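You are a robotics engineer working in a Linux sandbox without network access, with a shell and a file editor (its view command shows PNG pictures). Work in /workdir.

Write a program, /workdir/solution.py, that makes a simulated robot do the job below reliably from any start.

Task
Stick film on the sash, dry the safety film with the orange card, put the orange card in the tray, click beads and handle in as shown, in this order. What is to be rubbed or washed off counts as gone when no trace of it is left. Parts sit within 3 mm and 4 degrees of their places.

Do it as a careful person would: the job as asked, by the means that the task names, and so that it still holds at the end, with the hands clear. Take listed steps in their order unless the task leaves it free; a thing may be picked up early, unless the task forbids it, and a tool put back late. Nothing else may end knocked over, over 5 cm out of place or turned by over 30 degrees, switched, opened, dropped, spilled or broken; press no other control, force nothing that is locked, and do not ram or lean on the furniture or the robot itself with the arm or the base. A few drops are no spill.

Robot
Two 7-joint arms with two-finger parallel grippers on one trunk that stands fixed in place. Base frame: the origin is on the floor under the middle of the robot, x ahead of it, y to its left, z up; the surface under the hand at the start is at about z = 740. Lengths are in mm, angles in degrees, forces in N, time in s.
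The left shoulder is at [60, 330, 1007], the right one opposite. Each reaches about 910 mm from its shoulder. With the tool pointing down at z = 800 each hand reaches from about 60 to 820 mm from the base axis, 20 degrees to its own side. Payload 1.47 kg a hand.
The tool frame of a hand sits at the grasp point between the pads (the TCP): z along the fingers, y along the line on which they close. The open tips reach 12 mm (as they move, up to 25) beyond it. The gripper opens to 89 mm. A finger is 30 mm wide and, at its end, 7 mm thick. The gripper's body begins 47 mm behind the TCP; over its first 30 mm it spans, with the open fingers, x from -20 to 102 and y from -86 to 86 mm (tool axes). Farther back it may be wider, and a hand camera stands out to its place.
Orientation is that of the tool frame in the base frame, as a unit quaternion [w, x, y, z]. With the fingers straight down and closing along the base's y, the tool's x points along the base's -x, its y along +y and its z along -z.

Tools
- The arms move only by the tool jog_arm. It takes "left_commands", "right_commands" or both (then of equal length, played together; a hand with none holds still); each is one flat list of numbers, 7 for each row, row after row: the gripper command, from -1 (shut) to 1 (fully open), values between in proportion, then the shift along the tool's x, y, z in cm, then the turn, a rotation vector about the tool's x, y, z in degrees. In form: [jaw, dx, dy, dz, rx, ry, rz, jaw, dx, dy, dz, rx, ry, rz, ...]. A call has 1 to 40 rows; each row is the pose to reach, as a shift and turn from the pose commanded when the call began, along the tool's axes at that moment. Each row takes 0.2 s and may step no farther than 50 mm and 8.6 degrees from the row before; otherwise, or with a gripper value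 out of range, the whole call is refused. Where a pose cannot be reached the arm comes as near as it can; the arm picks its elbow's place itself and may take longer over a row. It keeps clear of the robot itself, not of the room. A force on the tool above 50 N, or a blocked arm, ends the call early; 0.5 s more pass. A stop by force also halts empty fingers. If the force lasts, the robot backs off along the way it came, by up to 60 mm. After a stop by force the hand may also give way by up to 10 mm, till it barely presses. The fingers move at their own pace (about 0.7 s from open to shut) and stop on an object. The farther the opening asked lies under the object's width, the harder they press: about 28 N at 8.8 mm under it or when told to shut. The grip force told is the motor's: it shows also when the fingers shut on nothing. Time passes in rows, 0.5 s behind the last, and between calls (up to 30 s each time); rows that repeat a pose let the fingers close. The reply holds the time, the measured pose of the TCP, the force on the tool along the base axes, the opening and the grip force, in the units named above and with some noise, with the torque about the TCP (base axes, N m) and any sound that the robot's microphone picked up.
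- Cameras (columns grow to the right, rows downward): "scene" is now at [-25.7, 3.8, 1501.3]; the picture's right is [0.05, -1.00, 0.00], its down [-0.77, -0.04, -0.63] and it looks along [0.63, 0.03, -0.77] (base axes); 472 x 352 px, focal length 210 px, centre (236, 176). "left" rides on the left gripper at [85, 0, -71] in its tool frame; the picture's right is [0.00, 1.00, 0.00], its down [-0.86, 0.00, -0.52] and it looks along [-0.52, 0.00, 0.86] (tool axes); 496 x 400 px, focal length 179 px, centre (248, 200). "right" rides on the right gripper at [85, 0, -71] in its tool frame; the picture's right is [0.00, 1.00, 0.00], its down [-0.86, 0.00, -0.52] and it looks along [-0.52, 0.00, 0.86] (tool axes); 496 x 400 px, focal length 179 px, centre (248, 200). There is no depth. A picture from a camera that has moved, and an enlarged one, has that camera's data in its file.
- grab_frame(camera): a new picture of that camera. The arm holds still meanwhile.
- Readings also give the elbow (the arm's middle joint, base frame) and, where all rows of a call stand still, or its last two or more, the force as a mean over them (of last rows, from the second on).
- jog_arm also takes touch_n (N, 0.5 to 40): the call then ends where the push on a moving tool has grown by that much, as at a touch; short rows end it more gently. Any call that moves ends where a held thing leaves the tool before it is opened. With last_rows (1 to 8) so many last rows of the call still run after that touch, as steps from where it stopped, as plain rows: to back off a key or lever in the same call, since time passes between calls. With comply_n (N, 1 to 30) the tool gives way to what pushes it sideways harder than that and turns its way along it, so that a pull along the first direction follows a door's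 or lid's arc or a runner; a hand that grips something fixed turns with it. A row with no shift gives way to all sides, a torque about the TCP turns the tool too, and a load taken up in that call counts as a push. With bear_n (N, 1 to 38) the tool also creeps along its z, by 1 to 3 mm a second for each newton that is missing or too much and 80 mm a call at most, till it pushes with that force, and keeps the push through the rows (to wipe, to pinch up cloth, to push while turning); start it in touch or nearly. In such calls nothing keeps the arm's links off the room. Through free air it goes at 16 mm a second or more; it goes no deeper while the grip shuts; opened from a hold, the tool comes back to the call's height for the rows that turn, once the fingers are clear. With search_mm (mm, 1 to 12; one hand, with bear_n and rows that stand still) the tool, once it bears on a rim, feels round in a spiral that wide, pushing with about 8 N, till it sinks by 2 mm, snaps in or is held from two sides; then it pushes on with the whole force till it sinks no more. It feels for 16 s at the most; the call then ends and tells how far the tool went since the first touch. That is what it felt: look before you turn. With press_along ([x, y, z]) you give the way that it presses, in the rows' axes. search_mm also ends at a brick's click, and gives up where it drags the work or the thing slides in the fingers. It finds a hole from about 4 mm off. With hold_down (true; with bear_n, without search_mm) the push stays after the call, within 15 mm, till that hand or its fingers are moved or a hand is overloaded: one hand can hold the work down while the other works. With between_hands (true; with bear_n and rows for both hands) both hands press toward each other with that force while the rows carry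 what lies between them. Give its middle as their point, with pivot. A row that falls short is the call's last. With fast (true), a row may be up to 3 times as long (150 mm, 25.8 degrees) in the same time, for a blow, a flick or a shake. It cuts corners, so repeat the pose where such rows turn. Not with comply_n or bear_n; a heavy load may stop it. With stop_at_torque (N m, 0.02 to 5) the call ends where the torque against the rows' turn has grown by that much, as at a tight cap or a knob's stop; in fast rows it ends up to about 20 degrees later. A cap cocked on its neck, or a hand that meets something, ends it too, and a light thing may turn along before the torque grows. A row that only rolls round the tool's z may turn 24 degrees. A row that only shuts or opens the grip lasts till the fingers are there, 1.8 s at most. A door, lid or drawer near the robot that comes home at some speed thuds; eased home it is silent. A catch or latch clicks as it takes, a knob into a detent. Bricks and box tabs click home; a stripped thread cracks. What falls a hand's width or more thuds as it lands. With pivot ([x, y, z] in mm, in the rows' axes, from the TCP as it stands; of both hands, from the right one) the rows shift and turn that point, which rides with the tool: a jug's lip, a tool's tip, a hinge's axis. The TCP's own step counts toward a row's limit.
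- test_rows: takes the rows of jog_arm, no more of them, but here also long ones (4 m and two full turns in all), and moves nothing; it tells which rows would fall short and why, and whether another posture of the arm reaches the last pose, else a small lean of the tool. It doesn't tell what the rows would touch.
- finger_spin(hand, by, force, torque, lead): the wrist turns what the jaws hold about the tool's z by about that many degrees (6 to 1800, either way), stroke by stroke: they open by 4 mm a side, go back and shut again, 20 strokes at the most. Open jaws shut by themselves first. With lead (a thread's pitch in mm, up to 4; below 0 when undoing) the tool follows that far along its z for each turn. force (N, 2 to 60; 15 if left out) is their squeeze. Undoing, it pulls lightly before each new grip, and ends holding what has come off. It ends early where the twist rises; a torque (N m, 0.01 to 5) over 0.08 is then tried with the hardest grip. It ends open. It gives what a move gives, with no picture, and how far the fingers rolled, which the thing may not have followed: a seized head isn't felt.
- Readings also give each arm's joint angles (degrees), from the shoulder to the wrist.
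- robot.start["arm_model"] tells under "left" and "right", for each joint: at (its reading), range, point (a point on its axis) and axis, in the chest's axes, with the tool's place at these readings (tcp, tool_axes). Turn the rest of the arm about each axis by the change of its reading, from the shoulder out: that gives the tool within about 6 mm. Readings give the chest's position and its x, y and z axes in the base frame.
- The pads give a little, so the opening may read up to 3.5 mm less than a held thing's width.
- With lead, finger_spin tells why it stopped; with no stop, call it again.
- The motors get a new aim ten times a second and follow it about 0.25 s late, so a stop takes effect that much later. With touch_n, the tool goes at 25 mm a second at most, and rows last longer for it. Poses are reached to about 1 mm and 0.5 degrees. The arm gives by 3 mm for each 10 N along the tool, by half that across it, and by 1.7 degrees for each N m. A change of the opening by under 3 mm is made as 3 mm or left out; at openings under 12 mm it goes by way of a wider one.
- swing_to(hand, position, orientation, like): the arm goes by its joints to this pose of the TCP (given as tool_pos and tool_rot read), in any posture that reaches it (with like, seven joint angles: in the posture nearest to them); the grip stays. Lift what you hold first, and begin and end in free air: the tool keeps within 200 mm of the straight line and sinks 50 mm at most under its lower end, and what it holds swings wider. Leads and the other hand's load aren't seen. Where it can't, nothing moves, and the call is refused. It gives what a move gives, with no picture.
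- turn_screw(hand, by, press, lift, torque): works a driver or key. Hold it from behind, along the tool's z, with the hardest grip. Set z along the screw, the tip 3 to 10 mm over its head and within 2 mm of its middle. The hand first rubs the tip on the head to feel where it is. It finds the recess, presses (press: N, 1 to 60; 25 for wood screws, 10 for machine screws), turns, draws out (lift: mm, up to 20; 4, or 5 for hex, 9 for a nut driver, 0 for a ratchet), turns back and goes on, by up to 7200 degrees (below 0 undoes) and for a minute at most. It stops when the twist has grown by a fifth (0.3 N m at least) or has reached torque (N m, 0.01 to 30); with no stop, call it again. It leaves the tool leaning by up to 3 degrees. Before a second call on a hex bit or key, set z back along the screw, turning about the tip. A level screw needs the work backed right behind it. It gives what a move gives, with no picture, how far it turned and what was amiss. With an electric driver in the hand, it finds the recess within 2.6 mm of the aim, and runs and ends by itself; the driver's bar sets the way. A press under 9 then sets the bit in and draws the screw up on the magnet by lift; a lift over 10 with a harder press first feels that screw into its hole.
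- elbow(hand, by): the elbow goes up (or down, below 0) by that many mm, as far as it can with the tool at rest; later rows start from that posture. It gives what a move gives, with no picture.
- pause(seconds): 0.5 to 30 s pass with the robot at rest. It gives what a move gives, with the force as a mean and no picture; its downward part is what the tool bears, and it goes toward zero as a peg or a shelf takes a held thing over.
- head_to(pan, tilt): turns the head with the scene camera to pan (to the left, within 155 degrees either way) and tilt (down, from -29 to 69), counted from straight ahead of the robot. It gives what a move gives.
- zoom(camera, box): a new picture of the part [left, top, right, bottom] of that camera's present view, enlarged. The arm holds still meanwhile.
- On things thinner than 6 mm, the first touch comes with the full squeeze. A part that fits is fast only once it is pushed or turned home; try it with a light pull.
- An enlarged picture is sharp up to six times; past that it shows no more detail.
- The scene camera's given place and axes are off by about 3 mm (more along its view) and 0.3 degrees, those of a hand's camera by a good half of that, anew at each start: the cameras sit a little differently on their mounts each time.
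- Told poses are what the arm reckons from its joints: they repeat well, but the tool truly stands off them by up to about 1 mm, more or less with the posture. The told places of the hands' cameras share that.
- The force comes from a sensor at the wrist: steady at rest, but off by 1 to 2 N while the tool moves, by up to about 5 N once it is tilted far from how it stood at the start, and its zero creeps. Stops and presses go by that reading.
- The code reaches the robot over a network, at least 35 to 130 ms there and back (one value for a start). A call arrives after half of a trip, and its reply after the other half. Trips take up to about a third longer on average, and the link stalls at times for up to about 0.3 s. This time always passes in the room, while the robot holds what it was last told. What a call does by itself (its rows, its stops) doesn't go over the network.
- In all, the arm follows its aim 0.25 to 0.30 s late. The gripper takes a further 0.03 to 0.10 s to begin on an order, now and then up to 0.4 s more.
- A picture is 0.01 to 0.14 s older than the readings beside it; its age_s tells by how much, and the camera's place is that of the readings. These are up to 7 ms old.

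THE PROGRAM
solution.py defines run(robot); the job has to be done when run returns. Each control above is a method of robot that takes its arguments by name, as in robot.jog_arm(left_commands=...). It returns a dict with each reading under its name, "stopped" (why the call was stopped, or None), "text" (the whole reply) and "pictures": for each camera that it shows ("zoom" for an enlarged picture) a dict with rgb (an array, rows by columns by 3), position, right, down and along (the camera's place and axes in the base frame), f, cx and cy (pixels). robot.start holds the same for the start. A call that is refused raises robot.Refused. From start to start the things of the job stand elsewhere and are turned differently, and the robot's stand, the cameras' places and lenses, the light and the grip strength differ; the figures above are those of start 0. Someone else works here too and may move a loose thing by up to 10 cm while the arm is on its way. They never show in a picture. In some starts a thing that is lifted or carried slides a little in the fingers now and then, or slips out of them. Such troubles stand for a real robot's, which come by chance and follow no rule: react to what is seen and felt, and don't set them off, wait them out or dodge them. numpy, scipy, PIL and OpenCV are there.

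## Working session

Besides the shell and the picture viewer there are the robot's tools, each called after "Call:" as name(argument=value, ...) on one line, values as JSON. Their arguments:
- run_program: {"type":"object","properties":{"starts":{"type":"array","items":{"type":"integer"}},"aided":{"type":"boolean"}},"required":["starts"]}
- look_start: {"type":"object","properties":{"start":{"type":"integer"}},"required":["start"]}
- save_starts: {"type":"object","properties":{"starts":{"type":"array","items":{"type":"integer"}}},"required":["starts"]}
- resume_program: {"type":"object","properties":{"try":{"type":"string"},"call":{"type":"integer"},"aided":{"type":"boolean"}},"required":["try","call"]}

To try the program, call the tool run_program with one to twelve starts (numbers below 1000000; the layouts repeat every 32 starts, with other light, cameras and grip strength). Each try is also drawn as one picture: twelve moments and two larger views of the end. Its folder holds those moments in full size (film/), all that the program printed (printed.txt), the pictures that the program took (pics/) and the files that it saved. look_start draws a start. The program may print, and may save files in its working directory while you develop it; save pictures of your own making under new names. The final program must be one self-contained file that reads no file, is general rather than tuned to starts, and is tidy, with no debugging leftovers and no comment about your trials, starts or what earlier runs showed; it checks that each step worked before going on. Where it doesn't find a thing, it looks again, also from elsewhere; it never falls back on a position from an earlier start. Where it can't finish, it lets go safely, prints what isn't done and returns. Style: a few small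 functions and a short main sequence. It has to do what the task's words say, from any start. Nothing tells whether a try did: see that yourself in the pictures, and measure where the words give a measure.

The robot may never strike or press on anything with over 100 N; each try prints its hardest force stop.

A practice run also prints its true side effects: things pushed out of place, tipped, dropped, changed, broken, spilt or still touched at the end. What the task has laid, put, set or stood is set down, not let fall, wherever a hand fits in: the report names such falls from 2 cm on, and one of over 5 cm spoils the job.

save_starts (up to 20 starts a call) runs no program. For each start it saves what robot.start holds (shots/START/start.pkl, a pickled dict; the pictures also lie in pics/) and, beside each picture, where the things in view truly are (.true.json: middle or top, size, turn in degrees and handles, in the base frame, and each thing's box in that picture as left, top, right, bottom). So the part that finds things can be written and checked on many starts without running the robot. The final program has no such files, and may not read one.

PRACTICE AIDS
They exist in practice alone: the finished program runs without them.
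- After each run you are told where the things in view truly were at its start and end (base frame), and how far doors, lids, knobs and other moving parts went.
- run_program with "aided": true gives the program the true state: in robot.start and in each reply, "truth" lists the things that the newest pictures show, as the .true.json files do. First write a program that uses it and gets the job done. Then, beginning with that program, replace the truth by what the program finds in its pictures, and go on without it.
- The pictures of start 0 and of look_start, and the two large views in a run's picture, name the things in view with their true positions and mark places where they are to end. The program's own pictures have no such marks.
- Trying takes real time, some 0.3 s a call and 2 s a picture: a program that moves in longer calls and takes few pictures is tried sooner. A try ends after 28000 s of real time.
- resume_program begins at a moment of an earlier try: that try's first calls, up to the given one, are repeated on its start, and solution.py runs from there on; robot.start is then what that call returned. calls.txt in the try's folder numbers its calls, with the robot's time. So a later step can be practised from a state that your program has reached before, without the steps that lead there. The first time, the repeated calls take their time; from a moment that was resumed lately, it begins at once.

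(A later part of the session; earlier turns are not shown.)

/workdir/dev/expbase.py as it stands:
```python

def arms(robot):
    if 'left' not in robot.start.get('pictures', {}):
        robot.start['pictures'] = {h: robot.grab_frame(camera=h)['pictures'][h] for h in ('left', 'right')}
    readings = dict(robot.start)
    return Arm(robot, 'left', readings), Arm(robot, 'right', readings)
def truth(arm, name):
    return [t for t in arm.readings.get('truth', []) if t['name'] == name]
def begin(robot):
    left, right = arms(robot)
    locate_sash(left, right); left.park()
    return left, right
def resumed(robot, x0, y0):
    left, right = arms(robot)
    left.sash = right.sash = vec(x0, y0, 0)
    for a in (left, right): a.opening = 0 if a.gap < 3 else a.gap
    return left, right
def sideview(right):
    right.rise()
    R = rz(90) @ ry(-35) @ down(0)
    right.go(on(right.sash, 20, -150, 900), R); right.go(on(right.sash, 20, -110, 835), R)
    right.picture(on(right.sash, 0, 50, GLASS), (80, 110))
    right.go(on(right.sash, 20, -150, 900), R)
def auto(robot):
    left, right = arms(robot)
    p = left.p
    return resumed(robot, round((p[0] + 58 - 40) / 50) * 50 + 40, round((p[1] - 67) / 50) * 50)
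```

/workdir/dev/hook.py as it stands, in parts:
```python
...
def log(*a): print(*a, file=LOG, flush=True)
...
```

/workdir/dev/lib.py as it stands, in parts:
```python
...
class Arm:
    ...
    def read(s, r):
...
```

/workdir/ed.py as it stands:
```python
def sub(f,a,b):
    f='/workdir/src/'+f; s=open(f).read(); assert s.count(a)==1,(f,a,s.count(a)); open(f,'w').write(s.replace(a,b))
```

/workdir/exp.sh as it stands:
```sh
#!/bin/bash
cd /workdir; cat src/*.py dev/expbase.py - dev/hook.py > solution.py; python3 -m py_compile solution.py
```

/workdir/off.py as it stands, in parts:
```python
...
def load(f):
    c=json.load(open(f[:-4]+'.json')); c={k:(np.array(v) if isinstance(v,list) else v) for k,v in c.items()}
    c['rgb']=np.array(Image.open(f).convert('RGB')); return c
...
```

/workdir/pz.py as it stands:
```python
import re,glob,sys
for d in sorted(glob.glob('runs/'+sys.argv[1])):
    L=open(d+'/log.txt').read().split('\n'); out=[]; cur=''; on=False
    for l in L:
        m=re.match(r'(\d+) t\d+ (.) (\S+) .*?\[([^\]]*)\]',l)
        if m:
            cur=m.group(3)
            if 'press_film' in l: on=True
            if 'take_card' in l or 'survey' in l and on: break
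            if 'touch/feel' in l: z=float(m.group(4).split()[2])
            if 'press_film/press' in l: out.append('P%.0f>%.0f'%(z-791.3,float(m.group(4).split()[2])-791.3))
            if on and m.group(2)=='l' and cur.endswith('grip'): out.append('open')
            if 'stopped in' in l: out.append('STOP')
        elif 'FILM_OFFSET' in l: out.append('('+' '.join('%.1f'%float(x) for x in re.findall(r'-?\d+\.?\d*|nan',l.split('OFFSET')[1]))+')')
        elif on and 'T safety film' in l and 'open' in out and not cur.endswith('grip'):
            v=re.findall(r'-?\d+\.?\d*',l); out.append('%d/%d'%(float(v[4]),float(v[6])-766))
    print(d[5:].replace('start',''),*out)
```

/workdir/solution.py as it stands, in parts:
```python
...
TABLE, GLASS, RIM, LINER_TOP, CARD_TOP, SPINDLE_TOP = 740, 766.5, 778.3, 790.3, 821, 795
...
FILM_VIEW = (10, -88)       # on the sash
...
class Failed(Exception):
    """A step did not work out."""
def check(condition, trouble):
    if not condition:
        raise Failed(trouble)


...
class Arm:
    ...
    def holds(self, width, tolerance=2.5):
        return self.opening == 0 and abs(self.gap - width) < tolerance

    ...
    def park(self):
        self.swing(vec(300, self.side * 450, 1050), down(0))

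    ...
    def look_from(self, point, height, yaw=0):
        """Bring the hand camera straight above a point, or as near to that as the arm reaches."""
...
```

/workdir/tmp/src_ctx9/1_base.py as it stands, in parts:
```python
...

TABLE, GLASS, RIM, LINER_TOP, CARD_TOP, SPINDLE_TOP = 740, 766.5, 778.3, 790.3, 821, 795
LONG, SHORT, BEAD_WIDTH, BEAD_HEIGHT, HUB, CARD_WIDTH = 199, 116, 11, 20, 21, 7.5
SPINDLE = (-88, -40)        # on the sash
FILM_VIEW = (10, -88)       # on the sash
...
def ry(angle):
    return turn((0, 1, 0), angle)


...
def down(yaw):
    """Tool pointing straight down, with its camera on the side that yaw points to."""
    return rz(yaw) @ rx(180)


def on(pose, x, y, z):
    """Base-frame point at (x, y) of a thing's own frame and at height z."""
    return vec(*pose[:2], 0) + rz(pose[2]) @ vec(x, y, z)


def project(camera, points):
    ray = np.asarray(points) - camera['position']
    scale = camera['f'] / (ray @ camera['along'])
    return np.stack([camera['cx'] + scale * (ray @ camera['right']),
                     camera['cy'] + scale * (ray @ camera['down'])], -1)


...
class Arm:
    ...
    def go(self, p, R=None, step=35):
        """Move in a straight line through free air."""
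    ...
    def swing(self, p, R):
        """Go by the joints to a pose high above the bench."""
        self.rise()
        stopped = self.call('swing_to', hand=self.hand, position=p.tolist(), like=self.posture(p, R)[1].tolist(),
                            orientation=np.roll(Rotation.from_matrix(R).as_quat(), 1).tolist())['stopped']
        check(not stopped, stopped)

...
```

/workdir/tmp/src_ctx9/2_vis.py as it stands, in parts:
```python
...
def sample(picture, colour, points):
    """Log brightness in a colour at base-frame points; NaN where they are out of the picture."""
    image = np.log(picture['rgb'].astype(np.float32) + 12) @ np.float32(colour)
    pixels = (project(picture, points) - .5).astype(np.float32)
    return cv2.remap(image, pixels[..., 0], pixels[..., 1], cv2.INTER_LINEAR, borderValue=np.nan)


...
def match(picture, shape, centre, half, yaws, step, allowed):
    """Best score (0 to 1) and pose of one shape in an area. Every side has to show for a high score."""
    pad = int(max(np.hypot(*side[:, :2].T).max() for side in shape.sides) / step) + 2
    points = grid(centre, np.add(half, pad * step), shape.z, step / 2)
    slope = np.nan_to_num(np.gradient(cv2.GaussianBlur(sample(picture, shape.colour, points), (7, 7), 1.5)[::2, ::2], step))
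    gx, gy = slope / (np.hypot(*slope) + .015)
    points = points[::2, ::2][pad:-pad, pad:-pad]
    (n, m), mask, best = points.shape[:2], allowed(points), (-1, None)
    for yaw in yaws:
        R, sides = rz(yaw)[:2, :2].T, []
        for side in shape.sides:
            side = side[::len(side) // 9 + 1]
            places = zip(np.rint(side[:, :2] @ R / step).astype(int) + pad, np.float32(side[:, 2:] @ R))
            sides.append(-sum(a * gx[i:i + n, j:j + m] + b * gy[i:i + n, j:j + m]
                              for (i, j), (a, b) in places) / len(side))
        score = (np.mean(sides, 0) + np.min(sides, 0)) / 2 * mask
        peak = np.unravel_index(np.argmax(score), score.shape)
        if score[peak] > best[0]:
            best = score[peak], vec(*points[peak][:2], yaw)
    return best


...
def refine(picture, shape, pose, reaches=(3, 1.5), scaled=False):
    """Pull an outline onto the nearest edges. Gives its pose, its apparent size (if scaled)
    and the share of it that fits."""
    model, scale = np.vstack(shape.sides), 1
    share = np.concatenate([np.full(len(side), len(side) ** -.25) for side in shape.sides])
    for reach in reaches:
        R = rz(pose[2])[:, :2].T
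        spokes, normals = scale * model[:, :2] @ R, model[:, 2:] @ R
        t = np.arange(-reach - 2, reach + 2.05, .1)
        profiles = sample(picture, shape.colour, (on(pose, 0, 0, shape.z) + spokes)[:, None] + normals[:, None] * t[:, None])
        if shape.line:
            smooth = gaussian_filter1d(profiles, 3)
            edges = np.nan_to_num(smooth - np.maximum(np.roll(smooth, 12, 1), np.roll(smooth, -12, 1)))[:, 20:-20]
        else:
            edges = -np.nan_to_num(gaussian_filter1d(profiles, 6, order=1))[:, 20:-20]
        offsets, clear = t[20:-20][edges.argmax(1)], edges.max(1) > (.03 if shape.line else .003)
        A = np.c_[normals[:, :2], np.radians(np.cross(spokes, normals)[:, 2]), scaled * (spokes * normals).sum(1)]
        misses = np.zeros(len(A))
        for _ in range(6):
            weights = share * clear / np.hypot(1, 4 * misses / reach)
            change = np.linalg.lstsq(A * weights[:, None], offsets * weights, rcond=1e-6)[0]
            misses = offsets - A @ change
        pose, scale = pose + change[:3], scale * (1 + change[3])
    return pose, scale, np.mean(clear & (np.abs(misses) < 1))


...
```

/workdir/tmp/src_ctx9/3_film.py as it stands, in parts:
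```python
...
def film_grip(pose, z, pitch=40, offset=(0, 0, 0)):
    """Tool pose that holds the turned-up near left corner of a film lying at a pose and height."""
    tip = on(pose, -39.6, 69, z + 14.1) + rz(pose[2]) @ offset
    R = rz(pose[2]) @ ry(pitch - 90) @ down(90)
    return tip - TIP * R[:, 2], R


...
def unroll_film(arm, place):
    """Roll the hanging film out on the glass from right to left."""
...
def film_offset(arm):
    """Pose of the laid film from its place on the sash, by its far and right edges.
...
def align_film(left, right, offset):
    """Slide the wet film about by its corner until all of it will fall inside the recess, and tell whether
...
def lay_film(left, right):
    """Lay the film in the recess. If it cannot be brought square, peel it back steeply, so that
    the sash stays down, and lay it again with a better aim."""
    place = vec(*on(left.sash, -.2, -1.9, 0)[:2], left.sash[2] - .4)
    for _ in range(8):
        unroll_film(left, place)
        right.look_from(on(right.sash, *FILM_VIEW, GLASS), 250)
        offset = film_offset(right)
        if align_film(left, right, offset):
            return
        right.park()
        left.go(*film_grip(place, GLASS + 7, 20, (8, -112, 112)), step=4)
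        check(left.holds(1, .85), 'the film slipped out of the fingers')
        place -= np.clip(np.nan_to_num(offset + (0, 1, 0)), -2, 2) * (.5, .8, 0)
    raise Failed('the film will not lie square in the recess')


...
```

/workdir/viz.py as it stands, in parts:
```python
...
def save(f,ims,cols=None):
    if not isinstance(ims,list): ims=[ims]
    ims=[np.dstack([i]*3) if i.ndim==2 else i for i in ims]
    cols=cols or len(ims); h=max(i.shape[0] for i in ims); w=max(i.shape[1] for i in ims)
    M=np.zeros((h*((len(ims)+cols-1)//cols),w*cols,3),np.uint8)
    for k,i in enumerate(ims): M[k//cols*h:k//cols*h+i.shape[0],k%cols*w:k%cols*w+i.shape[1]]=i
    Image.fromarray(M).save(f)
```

```bash
cd /workdir && ./exp.sh <<'E'
def run(robot):
    left, right = begin(robot)
    R = ry(-50) @ down(0)
    p = on(right.sash, 130, 0, 930)
    right.swing(p, R); right.go(p, R)
    robot.zoom(camera='right', box=[90, 20, 410, 300])
E
```

```text
(no output)
```

Call:
run_program(starts=[199,194], aided=true)

```text
start 199: the program ran to its end; ended at 36 s after 21 calls; force stops 0; side effects: none; picture: runs/085_start199/film.png
truly, at the start (base frame, mm): safety film middle [594.0, 210.0, 790.0], turned -90.0 degrees; orange card middle [413.0, 135.0, 785.0], turned -90.0 degrees; tray top [410.0, 277.0, 744.0], turned -96.0 degrees; long bead middle [643.0, -398.0, 745.0], turned 114.0 degrees; short bead middle [472.0, -369.0, 745.0], turned 89.0 degrees; long bead middle [486.0, -530.0, 745.0], turned 65.0 degrees; short bead middle [588.0, -273.0, 745.0], turned -93.0 degrees; sash handle middle [787.0, -368.0, 749.0], turned 175.0 degrees; drip tray middle [410.0, 277.0, 751.0], turned -96.0 degrees; small sash middle [540.0, -100.0, 773.0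], turned -90.0 degrees
truly, at the end (base frame, mm): safety film middle [594.0, 210.0, 790.0], turned -90.0 degrees; orange card middle [413.0, 135.0, 785.0], turned -90.0 degrees; tray top [410.0, 277.0, 744.0], turned -96.0 degrees; long bead middle [643.0, -398.0, 745.0], turned 114.0 degrees; short bead middle [472.0, -369.0, 745.0], turned 89.0 degrees; short bead middle [588.0, -273.0, 745.0], turned -93.0 degrees; sash handle middle [787.0, -368.0, 749.0], turned 175.0 degrees; sash leaflet middle [823.0, -89.0, 873.0], turned -91.0 degrees; small sash middle [540.0, -100.0, 773.0], turned -90.0 degrees; drip tray middle [410.0, 277.0, 751.0], turned -96.0 degrees; frame primer tub middle [960.0, 200.0, 785.0], turned -78.0 degrees

start 194: the program ran to its end; ended at 32 s after 21 calls; force stops 0; side effects: none; picture: runs/085_start194/film.png
truly, at the start (base frame, mm): safety film middle [644.0, 310.0, 790.0], turned -90.0 degrees; orange card middle [463.0, 235.0, 785.0], turned -90.0 degrees; tray top [512.0, 432.0, 744.0], turned -101.0 degrees; long bead middle [666.0, -368.0, 745.0], turned -114.0 degrees; short bead middle [452.0, -220.0, 745.0], turned 71.0 degrees; long bead middle [767.0, -136.0, 745.0], turned -106.0 degrees; short bead middle [428.0, -57.0, 745.0], turned -170.0 degrees; sash handle middle [483.0, -342.0, 749.0], turned -128.0 degrees; drip tray middle [512.0, 432.0, 751.0], turned -101.0 degrees; small sash middle [590.0, 0.0, 773.0], turned -90.0 degrees
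truly, at the end (base frame, mm): safety film middle [644.0, 310.0, 790.0], turned -90.0 degrees; orange card middle [463.0, 235.0, 785.0], turned -90.0 degrees; tray top [512.0, 432.0, 744.0], turned -101.0 degrees; long bead middle [666.0, -368.0, 745.0], turned -114.0 degrees; long bead middle [767.0, -136.0, 745.0], turned -106.0 degrees; short bead middle [428.0, -57.0, 745.0], turned -170.0 degrees; small sash middle [590.0, 0.0, 773.0], turned -90.0 degrees; sash leaflet middle [935.0, -13.0, 873.0], turned -88.0 degrees; drip tray middle [512.0, 432.0, 751.0], turned -101.0 degrees; frame primer tub middle [1010.0, 300.0, 785.0], turned -78.0 degrees
```

```bash
cd /workdir && python3 - <<'E'
import glob
from PIL import Image
ims=[Image.open(sorted(glob.glob('runs/085_start%d/pics/*zoom.png'%s))[-1]).convert('RGB') for s in (199,194)]
ims=[i.resize((760,int(760*i.height/i.width)),Image.LANCZOS) for i in ims]
W=Image.new('RGB',(1520,ims[0].height)); [W.paste(i,(760*k,0)) for k,i in enumerate(ims)]; W.save('tmp/m.png'); print('ok')
E
```

```text
ok
```

View /workdir/tmp/m.png

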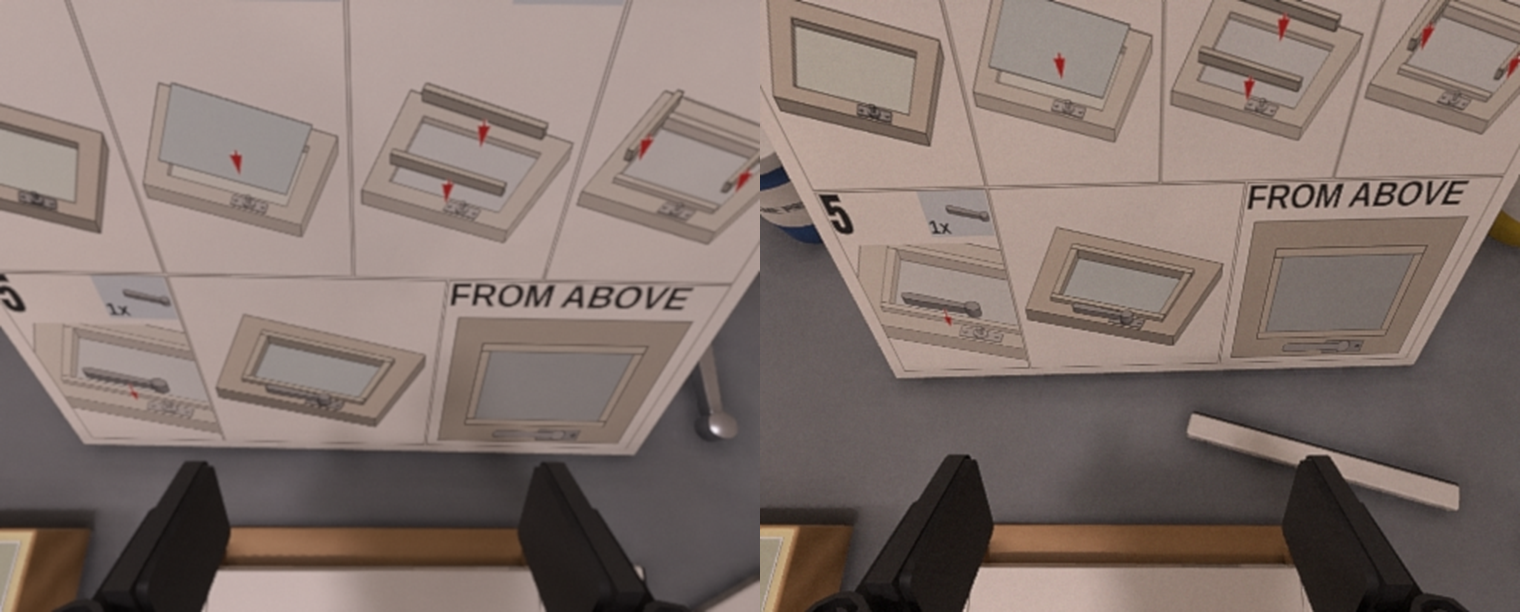

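```bash
cd /workdir && cat > wetv.py <<'E'
import glob,json,sys,re,numpy as np,cv2
from PIL import Image
exec(open('src/1_base.py').read())
T=[]
for d in sorted(glob.glob('runs/'+sys.argv[1])):
    txt=open(d+'/log.txt').read(); L=txt.split('\n')
    Z=[l for l in L if re.match(r'\d+ t\d+ . \S*picture ',l)]
    f=sorted(glob.glob(d+'/pics/*zoom.png'))[[i for i,l in enumerate(Z) if 'wet_area' in l][-1]]
    m=re.findall(r'refine \[ *(\S+) +(\S+) .*\n.*refine.*\n.*FILM_OFFSET',txt)[0]; x0,y0=map(float,m)
    c={k:np.array(v) for k,v in json.load(open(f[:-4]+'.json')).items()}
    im=np.array(Image.open(f).convert('RGB'))
    Y,X=np.meshgrid(np.arange(105,-105,-.56),np.arange(75,-75,-.56))
    px=(project(c,np.stack([X+x0,Y+y0,np.full(Y.shape,766.5)],-1))-.5).astype('float32')
    v=cv2.remap(im,px[...,0],px[...,1],cv2.INTER_LINEAR).astype(float)
    T.append(np.clip((v-np.median(v,(0,1)))*2.5+100,0,255).astype('uint8'))
while len(T)%4: T.append(T[0]*0)
Image.fromarray(np.vstack([np.hstack(T[k:k+4]) for k in range(0,len(T),4)])).save('tmp/m.png')
E
python3 wetv.py '084*' && echo ok
```

```text
ok
```

View /workdir/tmp/m.png

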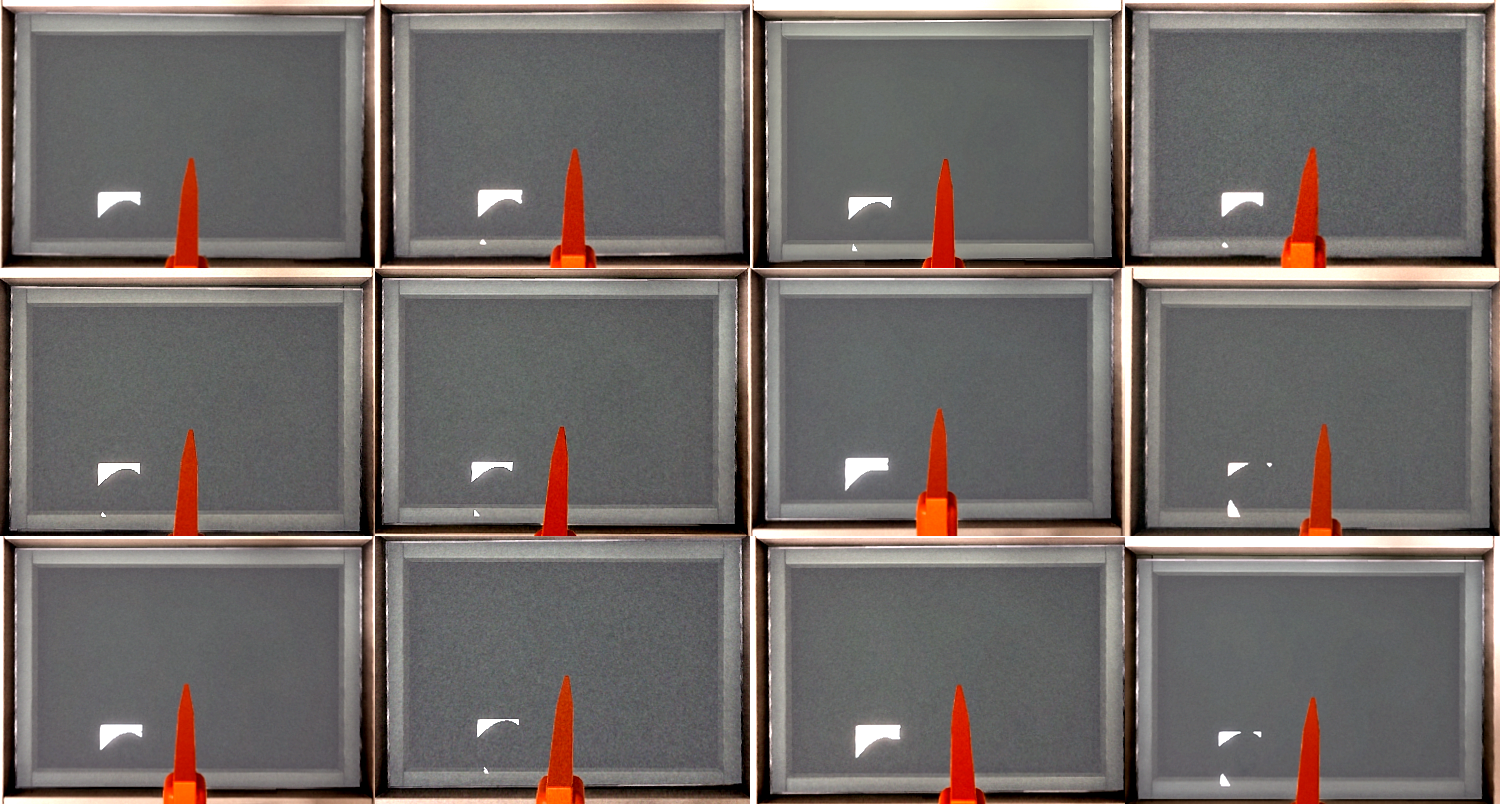

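```bash
cd /workdir && python3 - <<'E'
from ed import sub
sub('3_film.py', """    for _ in range(8):
        unroll_film(left, place)
        right.look_from(on(right.sash, *FILM_VIEW, GLASS), 250)
        offset = film_offset(right)
        if align_film(left, right, offset):
            return
        right.park()
        left.go(*film_grip(place, GLASS + 7, 20, (8, -112, 112)), step=4)
        check(left.holds(1, .85), 'the film slipped out of the fingers')
        place -= np.clip(np.nan_to_num(offset + (0, 1, 0)), -2, 2) * (.5, .8, 0)
    raise Failed('the film will not lie square in the recess')
""", """    for tries_left in reversed(range(8)):
        unroll_film(left, place)
        right.look_from(on(right.sash, *FILM_VIEW, GLASS), 250)
        offset = film_offset(right)
        if align_film(left, right, offset):
            return
        check(tries_left, 'the film will not lie square in the recess')
        right.park()
        left.go(*film_grip(place, GLASS + 7, 20, (8, -112, 112)), step=4)
        check(left.holds(1, .85), 'the film slipped out of the fingers')
        place -= np.clip(np.nan_to_num(offset + (0, 1, 0)), -2, 2) * (.5, .8, 0)
""")
E
./build.sh; awk 'length>120{print FILENAME": "FNR": "length}' src/*.py; python3 - <<'E'
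import ast,re,collections
s=open('/workdir/solution.py').read(); t=ast.parse(s)
names=collections.Counter(re.findall(r'[A-Za-z_]\w*',s))
defs=set()
for n in ast.walk(t):
    if isinstance(n,(ast.FunctionDef,ast.ClassDef)): defs.add(n.name)
    if isinstance(n,ast.Name) and isinstance(n.ctx,ast.Store): defs.add(n.id)
    if isinstance(n,ast.Attribute) and isinstance(n.ctx,ast.Store): defs.add(n.attr)
print([d for d in defs if names[d]<2])
E
python3 -m pyflakes solution.py; grep -n '#' solution.py | cut -c1-110
```

```text
src/2_vis.py: 85: 124
src/2_vis.py: 120: 125
['run']
13:SPINDLE = (-88, -40)        # on the sash
14:FILM_VIEW = (10, -88)       # on the sash
15:DEEP = 14                   # how far the fingers reach down a bead while they carry it
16:TIP = 24                    # from the TCP to the shut fingertips
17:CARD_EDGE = 69              # from the TCP to the wiping edge of the held card
18:WRIST = 247                 # from the TCP back to the wrist
19:REACH = 700                 # from shoulder to wrist, with some bend left in the elbow
31:# ---------------------------------------------------------------- geometry
74:# ---------------------------------------------------------------- arms
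257:# ---------------------------------------------------------------- finding things by their outlines
468:# ---------------------------------------------------------------- film
584:# ---------------------------------------------------------------- card
659:# ---------------------------------------------------------------- picking parts off the table
866:# ---------------------------------------------------------------- beads
925:# ---------------------------------------------------------------- handle
949:# ---------------------------------------------------------------- the job
python3.13: No module named pyflakes
```

```bash
cd /workdir && python3 - <<'E'
from ed import sub
sub('2_vis.py', """    slope = np.nan_to_num(np.gradient(cv2.GaussianBlur(sample(picture, shape.colour, points), (7, 7), 1.5)[::2, ::2], step))
""", """    smooth = cv2.GaussianBlur(sample(picture, shape.colour, points), (7, 7), 1.5)
    slope = np.nan_to_num(np.gradient(smooth[::2, ::2], step))
""")
sub('2_vis.py', """        profiles = sample(picture, shape.colour, (on(pose, 0, 0, shape.z) + spokes)[:, None] + normals[:, None] * t[:, None])
""", """        outline = on(pose, 0, 0, shape.z) + spokes
        profiles = sample(picture, shape.colour, outline[:, None] + normals[:, None] * t[:, None])
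""")
sub('1_base.py', """TABLE, GLASS, RIM, LINER_TOP, CARD_TOP, SPINDLE_TOP = 740, 766.5, 778.3, 790.3, 821, 795
LONG, SHORT, BEAD_WIDTH, BEAD_HEIGHT, HUB, CARD_WIDTH = 199, 116, 11, 20, 21, 7.5
""", """TABLE, GLASS, RIM, LINER_TOP, CARD_TOP, SPINDLE_TOP = 740, 766.5, 778.3, 790.3, 821, 795    # heights
LONG, SHORT, BEAD_WIDTH, BEAD_HEIGHT, HUB, CARD_WIDTH = 199, 116, 11, 20, 21, 7.5           # sizes of the parts
""")
E
./build.sh dev
```

```text
(no output)
```

Call:
run_program(starts=[200,201,202,203,204,205,206,207,224,226,227,230], aided=true)

```text
start 200: the program ran to its end; ended at 752 s after 488 calls; force stops 0; side effects: none; picture: runs/086_start200/film.png
truly, at the start (base frame, mm): safety film middle [694.0, 210.0, 790.0], turned -90.0 degrees; orange card middle [513.0, 135.0, 785.0], turned -90.0 degrees; tray top [546.0, 328.0, 744.0], turned -84.0 degrees; long bead middle [562.0, -286.0, 745.0], turned 0.0 degrees; short bead middle [687.0, -490.0, 745.0], turned 42.0 degrees; long bead middle [818.0, -237.0, 745.0], turned -82.0 degrees; short bead middle [509.0, -393.0, 745.0], turned -65.0 degrees; sash handle middle [864.0, -429.0, 749.0], turned 79.0 degrees; drip tray middle [546.0, 328.0, 751.0], turned -84.0 degrees
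truly, at the end (base frame, mm): safety film middle [641.0, -102.0, 767.0], turned -90.0 degrees; orange card middle [548.0, 305.0, 747.0], turned -174.0 degrees; tray top [546.0, 328.0, 744.0], turned -84.0 degrees; long bead middle [704.0, -100.0, 777.0], turned -90.0 degrees; short bead middle [640.0, -194.0, 777.0], turned 90.0 degrees; long bead middle [576.0, -100.0, 777.0], turned -90.0 degrees; short bead middle [640.0, -6.0, 777.0], turned -90.0 degrees; sash handle middle [551.0, -98.0, 794.0], turned -90.0 degrees; drip tray middle [546.0, 328.0, 751.0], turned -84.0 degrees
At 255 s: the bead is not between the fingers.
Done.

start 201: the program ran to its end; ended at 696 s after 460 calls; force stops 0; side effects: none; picture: runs/086_start201/film.png
truly, at the start (base frame, mm): safety film middle [694.0, 310.0, 790.0], turned -90.0 degrees; orange card middle [513.0, 235.0, 785.0], turned -90.0 degrees; tray top [521.0, 414.0, 744.0], turned -102.0 degrees; long bead middle [560.0, -447.0, 745.0], turned -78.0 degrees; short bead middle [799.0, -334.0, 745.0], turned -170.0 degrees; long bead middle [674.0, -205.0, 745.0], turned -175.0 degrees; short bead middle [705.0, -311.0, 745.0], turned -143.0 degrees; sash handle middle [479.0, -224.0, 749.0], turned -102.0 degrees; drip tray middle [521.0, 414.0, 751.0], turned -102.0 degrees; small sash middle [640.0, 0.0, 773.0], turned -90.0 degrees
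truly, at the end (base frame, mm): safety film middle [640.0, -1.0, 767.0], turned -90.0 degrees; orange card middle [518.0, 390.0, 747.0], turned 168.0 degrees; tray top [521.0, 414.0, 744.0], turned -102.0 degrees; long bead middle [704.0, 0.0, 777.0], turned 90.0 degrees; short bead middle [639.0, 94.0, 777.0], turned -90.0 degrees; long bead middle [575.0, 0.0, 777.0], turned 90.0 degrees; short bead middle [640.0, -94.0, 777.0], turned -90.0 degrees; sash handle middle [550.0, 2.0, 794.0], turned -89.0 degrees; drip tray middle [521.0, 414.0, 751.0], turned -102.0 degrees
At 246 s: the bead is not between the fingers.
Done.

start 202: the program ran to its end; ended at 656 s after 400 calls; force stops 0; side effects: none; picture: runs/086_start202/film.png
truly, at the start (base frame, mm): safety film middle [644.0, 160.0, 790.0], turned -90.0 degrees; orange card middle [463.0, 85.0, 785.0], turned -90.0 degrees; tray top [461.0, 249.0, 744.0], turned -81.0 degrees; long bead middle [508.0, -594.0, 745.0], turned -180.0 degrees; short bead middle [706.0, -483.0, 745.0], turned -129.0 degrees; long bead middle [490.0, -348.0, 745.0], turned 176.0 degrees; short bead middle [437.0, -444.0, 745.0], turned 58.0 degrees; sash handle middle [525.0, -453.0, 749.0], turned 84.0 degrees; drip tray middle [461.0, 249.0, 751.0], turned -81.0 degrees; small sash middle [590.0, -150.0, 773.0], turned -90.0 degrees
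truly, at the end (base frame, mm): safety film middle [590.0, -151.0, 767.0], turned -90.0 degrees; orange card middle [466.0, 225.0, 747.0], turned -171.0 degrees; tray top [461.0, 248.0, 744.0], turned -81.0 degrees; long bead middle [654.0, -149.0, 777.0], turned 90.0 degrees; short bead middle [590.0, -243.0, 777.0], turned -90.0 degrees; long bead middle [525.0, -149.0, 777.0], turned 90.0 degrees; short bead middle [590.0, -55.0, 777.0], turned 90.0 degrees; sash handle middle [501.0, -147.0, 794.0], turned -90.0 degrees; drip tray middle [461.0, 248.0, 751.0], turned -81.0 degrees
Done.

start 203: the program ran to its end; ended at 633 s after 420 calls; force stops 0; side effects: none; picture: runs/086_start203/film.png
truly, at the start (base frame, mm): safety film middle [594.0, 210.0, 790.0], turned -90.0 degrees; orange card middle [413.0, 135.0, 785.0], turned -90.0 degrees; tray top [453.0, 336.0, 744.0], turned -99.0 degrees; long bead middle [530.0, -475.0, 745.0], turned 113.0 degrees; short bead middle [481.0, -305.0, 745.0], turned 79.0 degrees; long bead middle [625.0, -448.0, 745.0], turned 91.0 degrees; short bead middle [709.0, -316.0, 745.0], turned 2.0 degrees; sash handle middle [410.0, -413.0, 749.0], turned 10.0 degrees; small sash middle [540.0, -100.0, 773.0], turned -90.0 degrees; drip tray middle [453.0, 336.0, 751.0], turned -99.0 degrees
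truly, at the end (base frame, mm): safety film middle [540.0, -102.0, 767.0], turned -90.0 degrees; orange card middle [447.0, 313.0, 747.0], turned 171.0 degrees; tray top [453.0, 336.0, 744.0], turned -99.0 degrees; long bead middle [476.0, -100.0, 777.0], turned 90.0 degrees; short bead middle [540.0, -195.0, 777.0], turned 90.0 degrees; long bead middle [605.0, -100.0, 777.0], turned -90.0 degrees; short bead middle [540.0, -6.0, 777.0], turned -90.0 degrees; sash handle middle [451.0, -98.0, 794.0], turned -89.0 degrees; drip tray middle [453.0, 336.0, 751.0], turned -99.0 degrees
At 590 s: stopped in row 1 (right hand): the held thing left the tool; the commanded pose is now the measured one.
Done.

start 204: the program ran to its end; ended at 617 s after 418 calls; force stops 0; side effects: none; picture: runs/086_start204/film.png
truly, at the start (base frame, mm): safety film middle [644.0, 260.0, 790.0], turned -90.0 degrees; orange card middle [463.0, 185.0, 785.0], turned -90.0 degrees; tray top [481.0, 383.0, 744.0], turned -68.0 degrees; long bead middle [562.0, -332.0, 745.0], turned -170.0 degrees; short bead middle [532.0, -257.0, 745.0], turned 103.0 degrees; long bead middle [793.0, -402.0, 745.0], turned -11.0 degrees; short bead middle [444.0, -158.0, 745.0], turned 180.0 degrees; sash handle middle [624.0, -424.0, 749.0], turned -171.0 degrees; drip tray middle [481.0, 383.0, 751.0], turned -68.0 degrees; small sash middle [590.0, -50.0, 773.0], turned -90.0 degrees
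truly, at the end (base frame, mm): safety film middle [590.0, -50.0, 767.0], turned -89.0 degrees; orange card middle [489.0, 362.0, 747.0], turned -158.0 degrees; tray top [481.0, 383.0, 744.0], turned -68.0 degrees; long bead middle [654.0, -50.0, 777.0], turned 90.0 degrees; short bead middle [590.0, -144.0, 777.0], turned 90.0 degrees; long bead middle [526.0, -50.0, 777.0], turned -90.0 degrees; short bead middle [590.0, 44.0, 777.0], turned 90.0 degrees; sash handle middle [501.0, -48.0, 794.0], turned -90.0 degrees; drip tray middle [481.0, 383.0, 751.0], turned -68.0 degrees
Done.

start 205: the program ran to its end; ended at 753 s after 469 calls; force stops 0; side effects: none; picture: runs/086_start205/film.png
truly, at the start (base frame, mm): safety film middle [694.0, 160.0, 790.0], turned -90.0 degrees; orange card middle [513.0, 85.0, 785.0], turned -90.0 degrees; tray top [557.0, 252.0, 744.0], turned -72.0 degrees; long bead middle [723.0, -473.0, 750.0], turned -93.0 degrees; short bead middle [579.0, -467.0, 745.0], turned 177.0 degrees; long bead middle [821.0, -228.0, 745.0], turned 75.0 degrees; short bead middle [491.0, -496.0, 745.0], turned 106.0 degrees; sash handle middle [647.0, -413.0, 749.0], turned -119.0 degrees; drip tray middle [557.0, 252.0, 751.0], turned -72.0 degrees; small sash middle [640.0, -150.0, 773.0], turned -90.0 degrees
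truly, at the end (base frame, mm): safety film middle [642.0, -149.0, 767.0], turned -90.0 degrees; orange card middle [563.0, 229.0, 747.0], turned -162.0 degrees; tray top [557.0, 251.0, 744.0], turned -72.0 degrees; long bead middle [704.0, -149.0, 777.0], turned 90.0 degrees; short bead middle [640.0, -55.0, 777.0], turned 90.0 degrees; long bead middle [576.0, -150.0, 777.0], turned -90.0 degrees; short bead middle [641.0, -244.0, 777.0], turned 90.0 degrees; sash handle middle [552.0, -147.0, 794.0], turned -90.0 degrees; drip tray middle [557.0, 251.0, 751.0], turned -72.0 degrees
Done.

start 206: the program ran to its end; ended at 760 s after 479 calls; force stops 0; side effects: none; picture: runs/086_start206/film.png
truly, at the start (base frame, mm): safety film middle [644.0, 210.0, 790.0], turned -90.0 degrees; orange card middle [463.0, 135.0, 785.0], turned -90.0 degrees; tray top [512.0, 303.0, 744.0], turned -71.0 degrees; long bead middle [523.0, -483.0, 745.0], turned 153.0 degrees; short bead middle [721.0, -380.0, 745.0], turned 139.0 degrees; long bead middle [810.0, -322.0, 745.0], turned -85.0 degrees; short bead middle [441.0, -155.0, 745.0], turned -4.0 degrees; sash handle middle [512.0, -385.0, 749.0], turned -180.0 degrees; drip tray middle [512.0, 303.0, 751.0], turned -71.0 degrees; small sash middle [590.0, -100.0, 773.0], turned -90.0 degrees
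truly, at the end (base frame, mm): safety film middle [592.0, -100.0, 767.0], turned -90.0 degrees; orange card middle [519.0, 281.0, 747.0], turned -161.0 degrees; tray top [512.0, 303.0, 744.0], turned -71.0 degrees; long bead middle [655.0, -100.0, 777.0], turned 90.0 degrees; short bead middle [590.0, -5.0, 777.0], turned 90.0 degrees; long bead middle [526.0, -100.0, 777.0], turned 90.0 degrees; short bead middle [590.0, -194.0, 777.0], turned -90.0 degrees; sash handle middle [502.0, -97.0, 794.0], turned -90.0 degrees; drip tray middle [512.0, 303.0, 751.0], turned -71.0 degrees
Done.

start 207: the program ran to its end; ended at 706 s after 468 calls; force stops 0; side effects: none; picture: runs/086_start207/film.png
truly, at the start (base frame, mm): safety film middle [694.0, 160.0, 790.0], turned -90.0 degrees; orange card middle [513.0, 85.0, 785.0], turned -90.0 degrees; tray top [552.0, 271.0, 744.0], turned -64.0 degrees; long bead middle [533.0, -589.0, 745.0], turned -143.0 degrees; short bead middle [481.0, -401.0, 745.0], turned 155.0 degrees; long bead middle [641.0, -377.0, 745.0], turned 154.0 degrees; short bead middle [768.0, -577.0, 745.0], turned -152.0 degrees; sash handle middle [654.0, -474.0, 749.0], turned -160.0 degrees; drip tray middle [552.0, 271.0, 751.0], turned -64.0 degrees; small sash middle [640.0, -150.0, 773.0], turned -90.0 degrees
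truly, at the end (base frame, mm): safety film middle [640.0, -150.0, 767.0], turned -90.0 degrees; orange card middle [562.0, 249.0, 747.0], turned -154.0 degrees; tray top [552.0, 271.0, 744.0], turned -64.0 degrees; long bead middle [704.0, -150.0, 777.0], turned 90.0 degrees; short bead middle [640.0, -56.0, 777.0], turned 90.0 degrees; long bead middle [576.0, -150.0, 777.0], turned 90.0 degrees; short bead middle [640.0, -244.0, 777.0], turned -90.0 degrees; sash handle middle [550.0, -148.0, 794.0], turned -88.0 degrees; drip tray middle [552.0, 271.0, 751.0], turned -64.0 degrees
Done.

start 224: the program ran to its end; ended at 616 s after 404 calls; force stops 0; side effects: none; picture: runs/086_start224/film.png
truly, at the start (base frame, mm): safety film middle [644.0, 210.0, 790.0], turned -90.0 degrees; orange card middle [463.0, 135.0, 785.0], turned -90.0 degrees; tray top [512.0, 312.0, 744.0], turned -102.0 degrees; long bead middle [779.0, -457.0, 745.0], turned -91.0 degrees; short bead middle [423.0, -88.0, 745.0], turned -173.0 degrees; long bead middle [735.0, -357.0, 745.0], turned -88.0 degrees; short bead middle [438.0, -338.0, 745.0], turned 168.0 degrees; sash handle middle [617.0, -383.0, 749.0], turned 42.0 degrees; drip tray middle [512.0, 312.0, 751.0], turned -102.0 degrees; small sash middle [590.0, -100.0, 773.0], turned -90.0 degrees
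truly, at the end (base frame, mm): safety film middle [591.0, -99.0, 767.0], turned -90.0 degrees; orange card middle [508.0, 289.0, 747.0], turned 168.0 degrees; tray top [512.0, 312.0, 744.0], turned -102.0 degrees; long bead middle [526.0, -100.0, 777.0], turned -90.0 degrees; short bead middle [590.0, -194.0, 777.0], turned 90.0 degrees; long bead middle [654.0, -100.0, 777.0], turned 90.0 degrees; short bead middle [590.0, -6.0, 777.0], turned 90.0 degrees; sash handle middle [501.0, -97.0, 794.0], turned -90.0 degrees; drip tray middle [512.0, 312.0, 751.0], turned -102.0 degrees
Done.

start 226: the program ran to its end; ended at 651 s after 441 calls; force stops 0; side effects: none; picture: runs/086_start226/film.png
truly, at the start (base frame, mm): safety film middle [644.0, 310.0, 790.0], turned -90.0 degrees; orange card middle [463.0, 235.0, 785.0], turned -90.0 degrees; tray top [512.0, 432.0, 744.0], turned -101.0 degrees; long bead middle [666.0, -368.0, 745.0], turned -114.0 degrees; short bead middle [452.0, -220.0, 745.0], turned 71.0 degrees; long bead middle [767.0, -136.0, 745.0], turned -106.0 degrees; short bead middle [428.0, -57.0, 745.0], turned -170.0 degrees; sash handle middle [483.0, -342.0, 749.0], turned -128.0 degrees; small sash middle [590.0, 0.0, 773.0], turned -90.0 degrees; drip tray middle [512.0, 432.0, 751.0], turned -101.0 degrees
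truly, at the end (base frame, mm): safety film middle [591.0, -1.0, 767.0], turned -89.0 degrees; orange card middle [509.0, 408.0, 747.0], turned 169.0 degrees; tray top [512.0, 432.0, 744.0], turned -101.0 degrees; long bead middle [654.0, 0.0, 777.0], turned 90.0 degrees; short bead middle [590.0, -94.0, 777.0], turned 90.0 degrees; long bead middle [526.0, 0.0, 777.0], turned -90.0 degrees; short bead middle [590.0, 94.0, 777.0], turned 90.0 degrees; sash handle middle [500.0, 2.0, 794.0], turned -88.0 degrees; drip tray middle [512.0, 432.0, 751.0], turned -101.0 degrees
Done.

start 227: the program ran to its end; ended at 629 s after 409 calls; force stops 0; side effects: none; picture: runs/086_start227/film.png
truly, at the start (base frame, mm): safety film middle [594.0, 160.0, 790.0], turned -90.0 degrees; orange card middle [413.0, 85.0, 785.0], turned -90.0 degrees; tray top [434.0, 233.0, 744.0], turned -89.0 degrees; long bead middle [592.0, -570.0, 745.0], turned 17.0 degrees; short bead middle [380.0, -224.0, 745.0], turned 164.0 degrees; long bead middle [678.0, -411.0, 745.0], turned 67.0 degrees; short bead middle [590.0, -411.0, 745.0], turned 8.0 degrees; sash handle middle [497.0, -393.0, 749.0], turned -44.0 degrees; drip tray middle [434.0, 233.0, 751.0], turned -89.0 degrees; small sash middle [540.0, -150.0, 773.0], turned -90.0 degrees
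truly, at the end (base frame, mm): safety film middle [540.0, -151.0, 767.0], turned -89.0 degrees; orange card middle [435.0, 209.0, 747.0], turned -179.0 degrees; tray top [434.0, 233.0, 744.0], turned -89.0 degrees; long bead middle [604.0, -150.0, 777.0], turned -90.0 degrees; short bead middle [540.0, -245.0, 777.0], turned 90.0 degrees; long bead middle [476.0, -150.0, 777.0], turned -90.0 degrees; short bead middle [540.0, -56.0, 777.0], turned -90.0 degrees; sash handle middle [452.0, -148.0, 794.0], turned -90.0 degrees; drip tray middle [434.0, 233.0, 751.0], turned -89.0 degrees
At 36 s: swing_to was refused: it found no way there; nothing moved.
Done.

start 230: the program ran to its end; ended at 1071 s after 709 calls; force stops 0; side effects: none; picture: runs/086_start230/film.png
truly, at the start (base frame, mm): safety film middle [644.0, 310.0, 790.0], turned -90.0 degrees; orange card middle [463.0, 235.0, 785.0], turned -90.0 degrees; tray top [524.0, 433.0, 744.0], turned -84.0 degrees; long bead middle [557.0, -244.0, 745.0], turned 159.0 degrees; short bead middle [626.0, -430.0, 745.0], turned 71.0 degrees; long bead middle [698.0, -353.0, 745.0], turned -170.0 degrees; short bead middle [759.0, -135.0, 745.0], turned 174.0 degrees; sash handle middle [437.0, 2.0, 749.0], turned -76.0 degrees; small sash middle [590.0, 0.0, 773.0], turned -90.0 degrees; drip tray middle [524.0, 433.0, 751.0], turned -84.0 degrees
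truly, at the end (base frame, mm): safety film middle [590.0, -1.0, 767.0], turned -89.0 degrees; orange card middle [527.0, 410.0, 747.0], turned -174.0 degrees; tray top [524.0, 433.0, 744.0], turned -84.0 degrees; long bead middle [654.0, 0.0, 777.0], turned 90.0 degrees; short bead middle [590.0, 94.0, 777.0], turned 90.0 degrees; long bead middle [526.0, 0.0, 777.0], turned 90.0 degrees; short bead middle [590.0, -94.0, 777.0], turned 90.0 degrees; sash handle middle [501.0, 3.0, 794.0], turned -90.0 degrees; drip tray middle [524.0, 433.0, 751.0], turned -84.0 degrees
At 358 s: stopped in row 4 (right hand): the held thing left the tool; the commanded pose is now the measured one.
At 393 s: stopped (right hand): the held thing left the tool; the commanded pose is now the measured one.
At 606 s: stopped (right hand): the held thing left the tool; the commanded pose is now the measured one.
At 748 s: stopped (right hand): the held thing left the tool; the commanded pose is now the measured one.
Done.
```

```bash
cd /workdir && python3 pz.py '086*' | sed -E 's/( P-?[01]>-?[01])+/ P/g' | cut -c1-250; grep -n -B6 -A6 FAILED runs/086_start227/log.txt | grep -v " T " | cut -c1-170; grep -l "found no way" runs/0[6-8]*/printed.txt; grep -c SHORT runs/08[46]*/log.txt | tr '\n' ' ' | sed 's/runs\///g; s/\/log.txt//g'
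```

```text
086_200 (0.4 -0.1 -0.4) P13>11 P8>-0 P open 0/2 P (1.9 -1.1 0.1)
086_201 (0.2 -0.6 -0.6) P5>1 P open 0/1 P2>2 P3>2 P (0.8 -0.6 -0.4)
086_202 (0.7 -0.9 -0.1) P open 0/1 P (1.1 -1.3 0.1)
086_203 (-0.5 -1.2 -0.4) P4>0 P open 0/1 P (-0.2 -1.2 -0.2)
086_204 (-0.2 -0.5 -0.7) P open 0/2 0/1 P (1.0 0.6 0.7)
086_205 (2.1 0.1 0.2) (1.9 -0.1 0.4) (1.9 -0.1 0.4) (1.8 -0.1 0.4) (1.8 -0.1 0.4) P5>0 P open 0/1 P (1.9 0.2 0.3)
086_206 (1.3 -0.5 -0.5) P open 0/1 P (1.8 -0.2 -0.4)
086_207 (0.5 0.1 0.1) P open 0/1 P (0.6 0.2 0.3)
086_224 (0.2 0.1 -0.2) P2>0 P open 0/2 P 0/1 P (1.6 0.1 0.4)
086_226 (1.7 -0.5 0.9) (1.7 -0.6 0.9) (1.8 -0.6 0.9) (1.8 -0.6 0.9) (1.8 -0.6 0.9) (1.8 -0.6 0.9) (1.8 -0.6 0.9) (1.8 -0.7 0.9) (1.0 -0.6 0.8) P3>1 P open 0/1 P (1.0 -0.5 0.7)
086_227 (0.5 -0.9 -0.6) P open 0/1 P (0.4 -0.6 0.3)
086_230 (0.5 -1.8 1.3) (0.7 -0.7 -0.6) P P10>2 P6>5 open 4/10 4/11 P2>2 4/12 P3>3 P P4>3 4/13 (0.6 -1.2 1.3)
40-22 t34 l look_down/look_from/go  [542.2 160.1 933.2] F [0 0 0] gap 88.8 q [ 18   3   2 123  -6  43  25]  
41-23 t34 l peel_film/find_film/inspect/look_down/picture  [542.2 160.1 933.2] F [0 0 0] gap 88.8 q [ 18   3   2 123  -6  43  25]  
42-      match 0.77 [612.  162.1   0. ] 790.3
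43-      refine [611.15 159.84   0.07] 1.0 0.98
44-      refine [594.78 159.9    0.06] 1.0 1.0
45-24 t36 l peel_film/grip  [541.7 160.4 933.6] F [0 0 0] gap 36.1 q [ 18   2   2 124  -6  43  25]  
46:      FAILED swing_to was refused: it found no way there; nothing moved
47-26 t37 r free_hands/grip  [ 300.3 -450.1 1049.9] F [0 0 0] gap 88.8 q [ -1 -44 -17 138 -12  85 -13]  
48-27 t38 r free_hands/park/swing  [ 300.3 -450.2 1049.9] F [0 0 0] gap 88.8 q [ -1 -44 -17 138 -12  85 -13]  
49-28 t39 l free_hands/grip  [541.8 160.4 933.7] F [0 0 0] gap 44.0 q [ 18   2   2 124  -6  43  25]  
50-29 t42 l free_hands/park/swing  [ 301.1  449.1 1050.2] F [0 0 0] gap 44.0 q [  1 -45 -18 138 -13  85 -12]  
51-30 t44 l find_film/survey/look_down/look_from/swing  [ 431.7  150.5 1072.9] F [0 0 0] gap 44.0 q [ 18 -22   9 124  -2  67  28]  
52-31 t45 l look_down/look_from/go  [ 431.7  150.6 1073.1] F [0 0 0] gap 44.0 q [ 18 -22   9 124  -2  66  27]  
runs/086_start227/printed.txt
084_start172:0 084_start173:0 084_start174:0 084_start175:0 084_start192:0 084_start193:0 084_start194:0 084_start195:0 084_start196:0 084_start197:0 084_start198:0 084_start199:0 086_start200:0 086_start201:0 086_start202:0 086_start203:0 086_start204:0 086_start205:0 086_start206:0 086_start207:0 086_start224:0 086_start226:0 086_start227:0 086_start230:0 
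```

```bash
cd /workdir && grep -n "T safety film" runs/086_start230/log.txt | tail -4 | cut -c1-90; grep -n "wipe/press\|WET" runs/086_start230/log.txt | cut -c1-120; python3 - <<'E'
import glob,re
from PIL import Image
d='runs/086_start230'; L=open(d+'/log.txt').read().split('\n')
Z=[l for l in L if re.match(r'\d+ t\d+ . \S*picture ',l)]; fs=sorted(glob.glob(d+'/pics/*zoom.png'))
idx=[i for i,l in enumerate(Z) if 'film_offset' in l or 'wet_area' in l]
W=Image.new('RGB',(1200,640))
for k,i in enumerate(idx[:4]):
    a=Image.open(fs[i]).convert('RGB'); a=a.resize((600,int(600*a.height/a.width))); W.paste(a.crop((0,60,600,380)) if 0 else a.resize((420,320)),(420*(k%2),320*(k//2)))
W.crop((0,0,840,640)).save('tmp/m.png')
E
```

```text
332:      T safety film (590.0, -1.0, 769.0) -89.0 0 (766.0, 772.0) rel [ 1. 65. 38.]
505:      T safety film (590.0, -1.0, 768.0) -89.0 0 (766.0, 770.0) rel [  2. -63.  38.]
508:      T safety film (590.0, -1.0, 767.0) -89.0 0 (766.0, 768.0) rel [  2. -64.  38.]
732:      T safety film (590.0, -1.0, 767.0) -89.0 0 (766.0, 767.0) rel [ -1. -93.  39.]
178:116 t195 l dry_film/wipe/press {'b': 6} [605.4 107.4 836.1] F [ 1 -2  5] gap 8.1 q [  8  28   9 106  31  43  -7]  
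189:121 t206 l dry_film/wipe/press {'b': 6} [576.6 106.1 833.1] F [ 1 -2  6] gap 8.1 q [  6  24  11 113  32  40  -8]  
205:      WET_AREA 0.0
```

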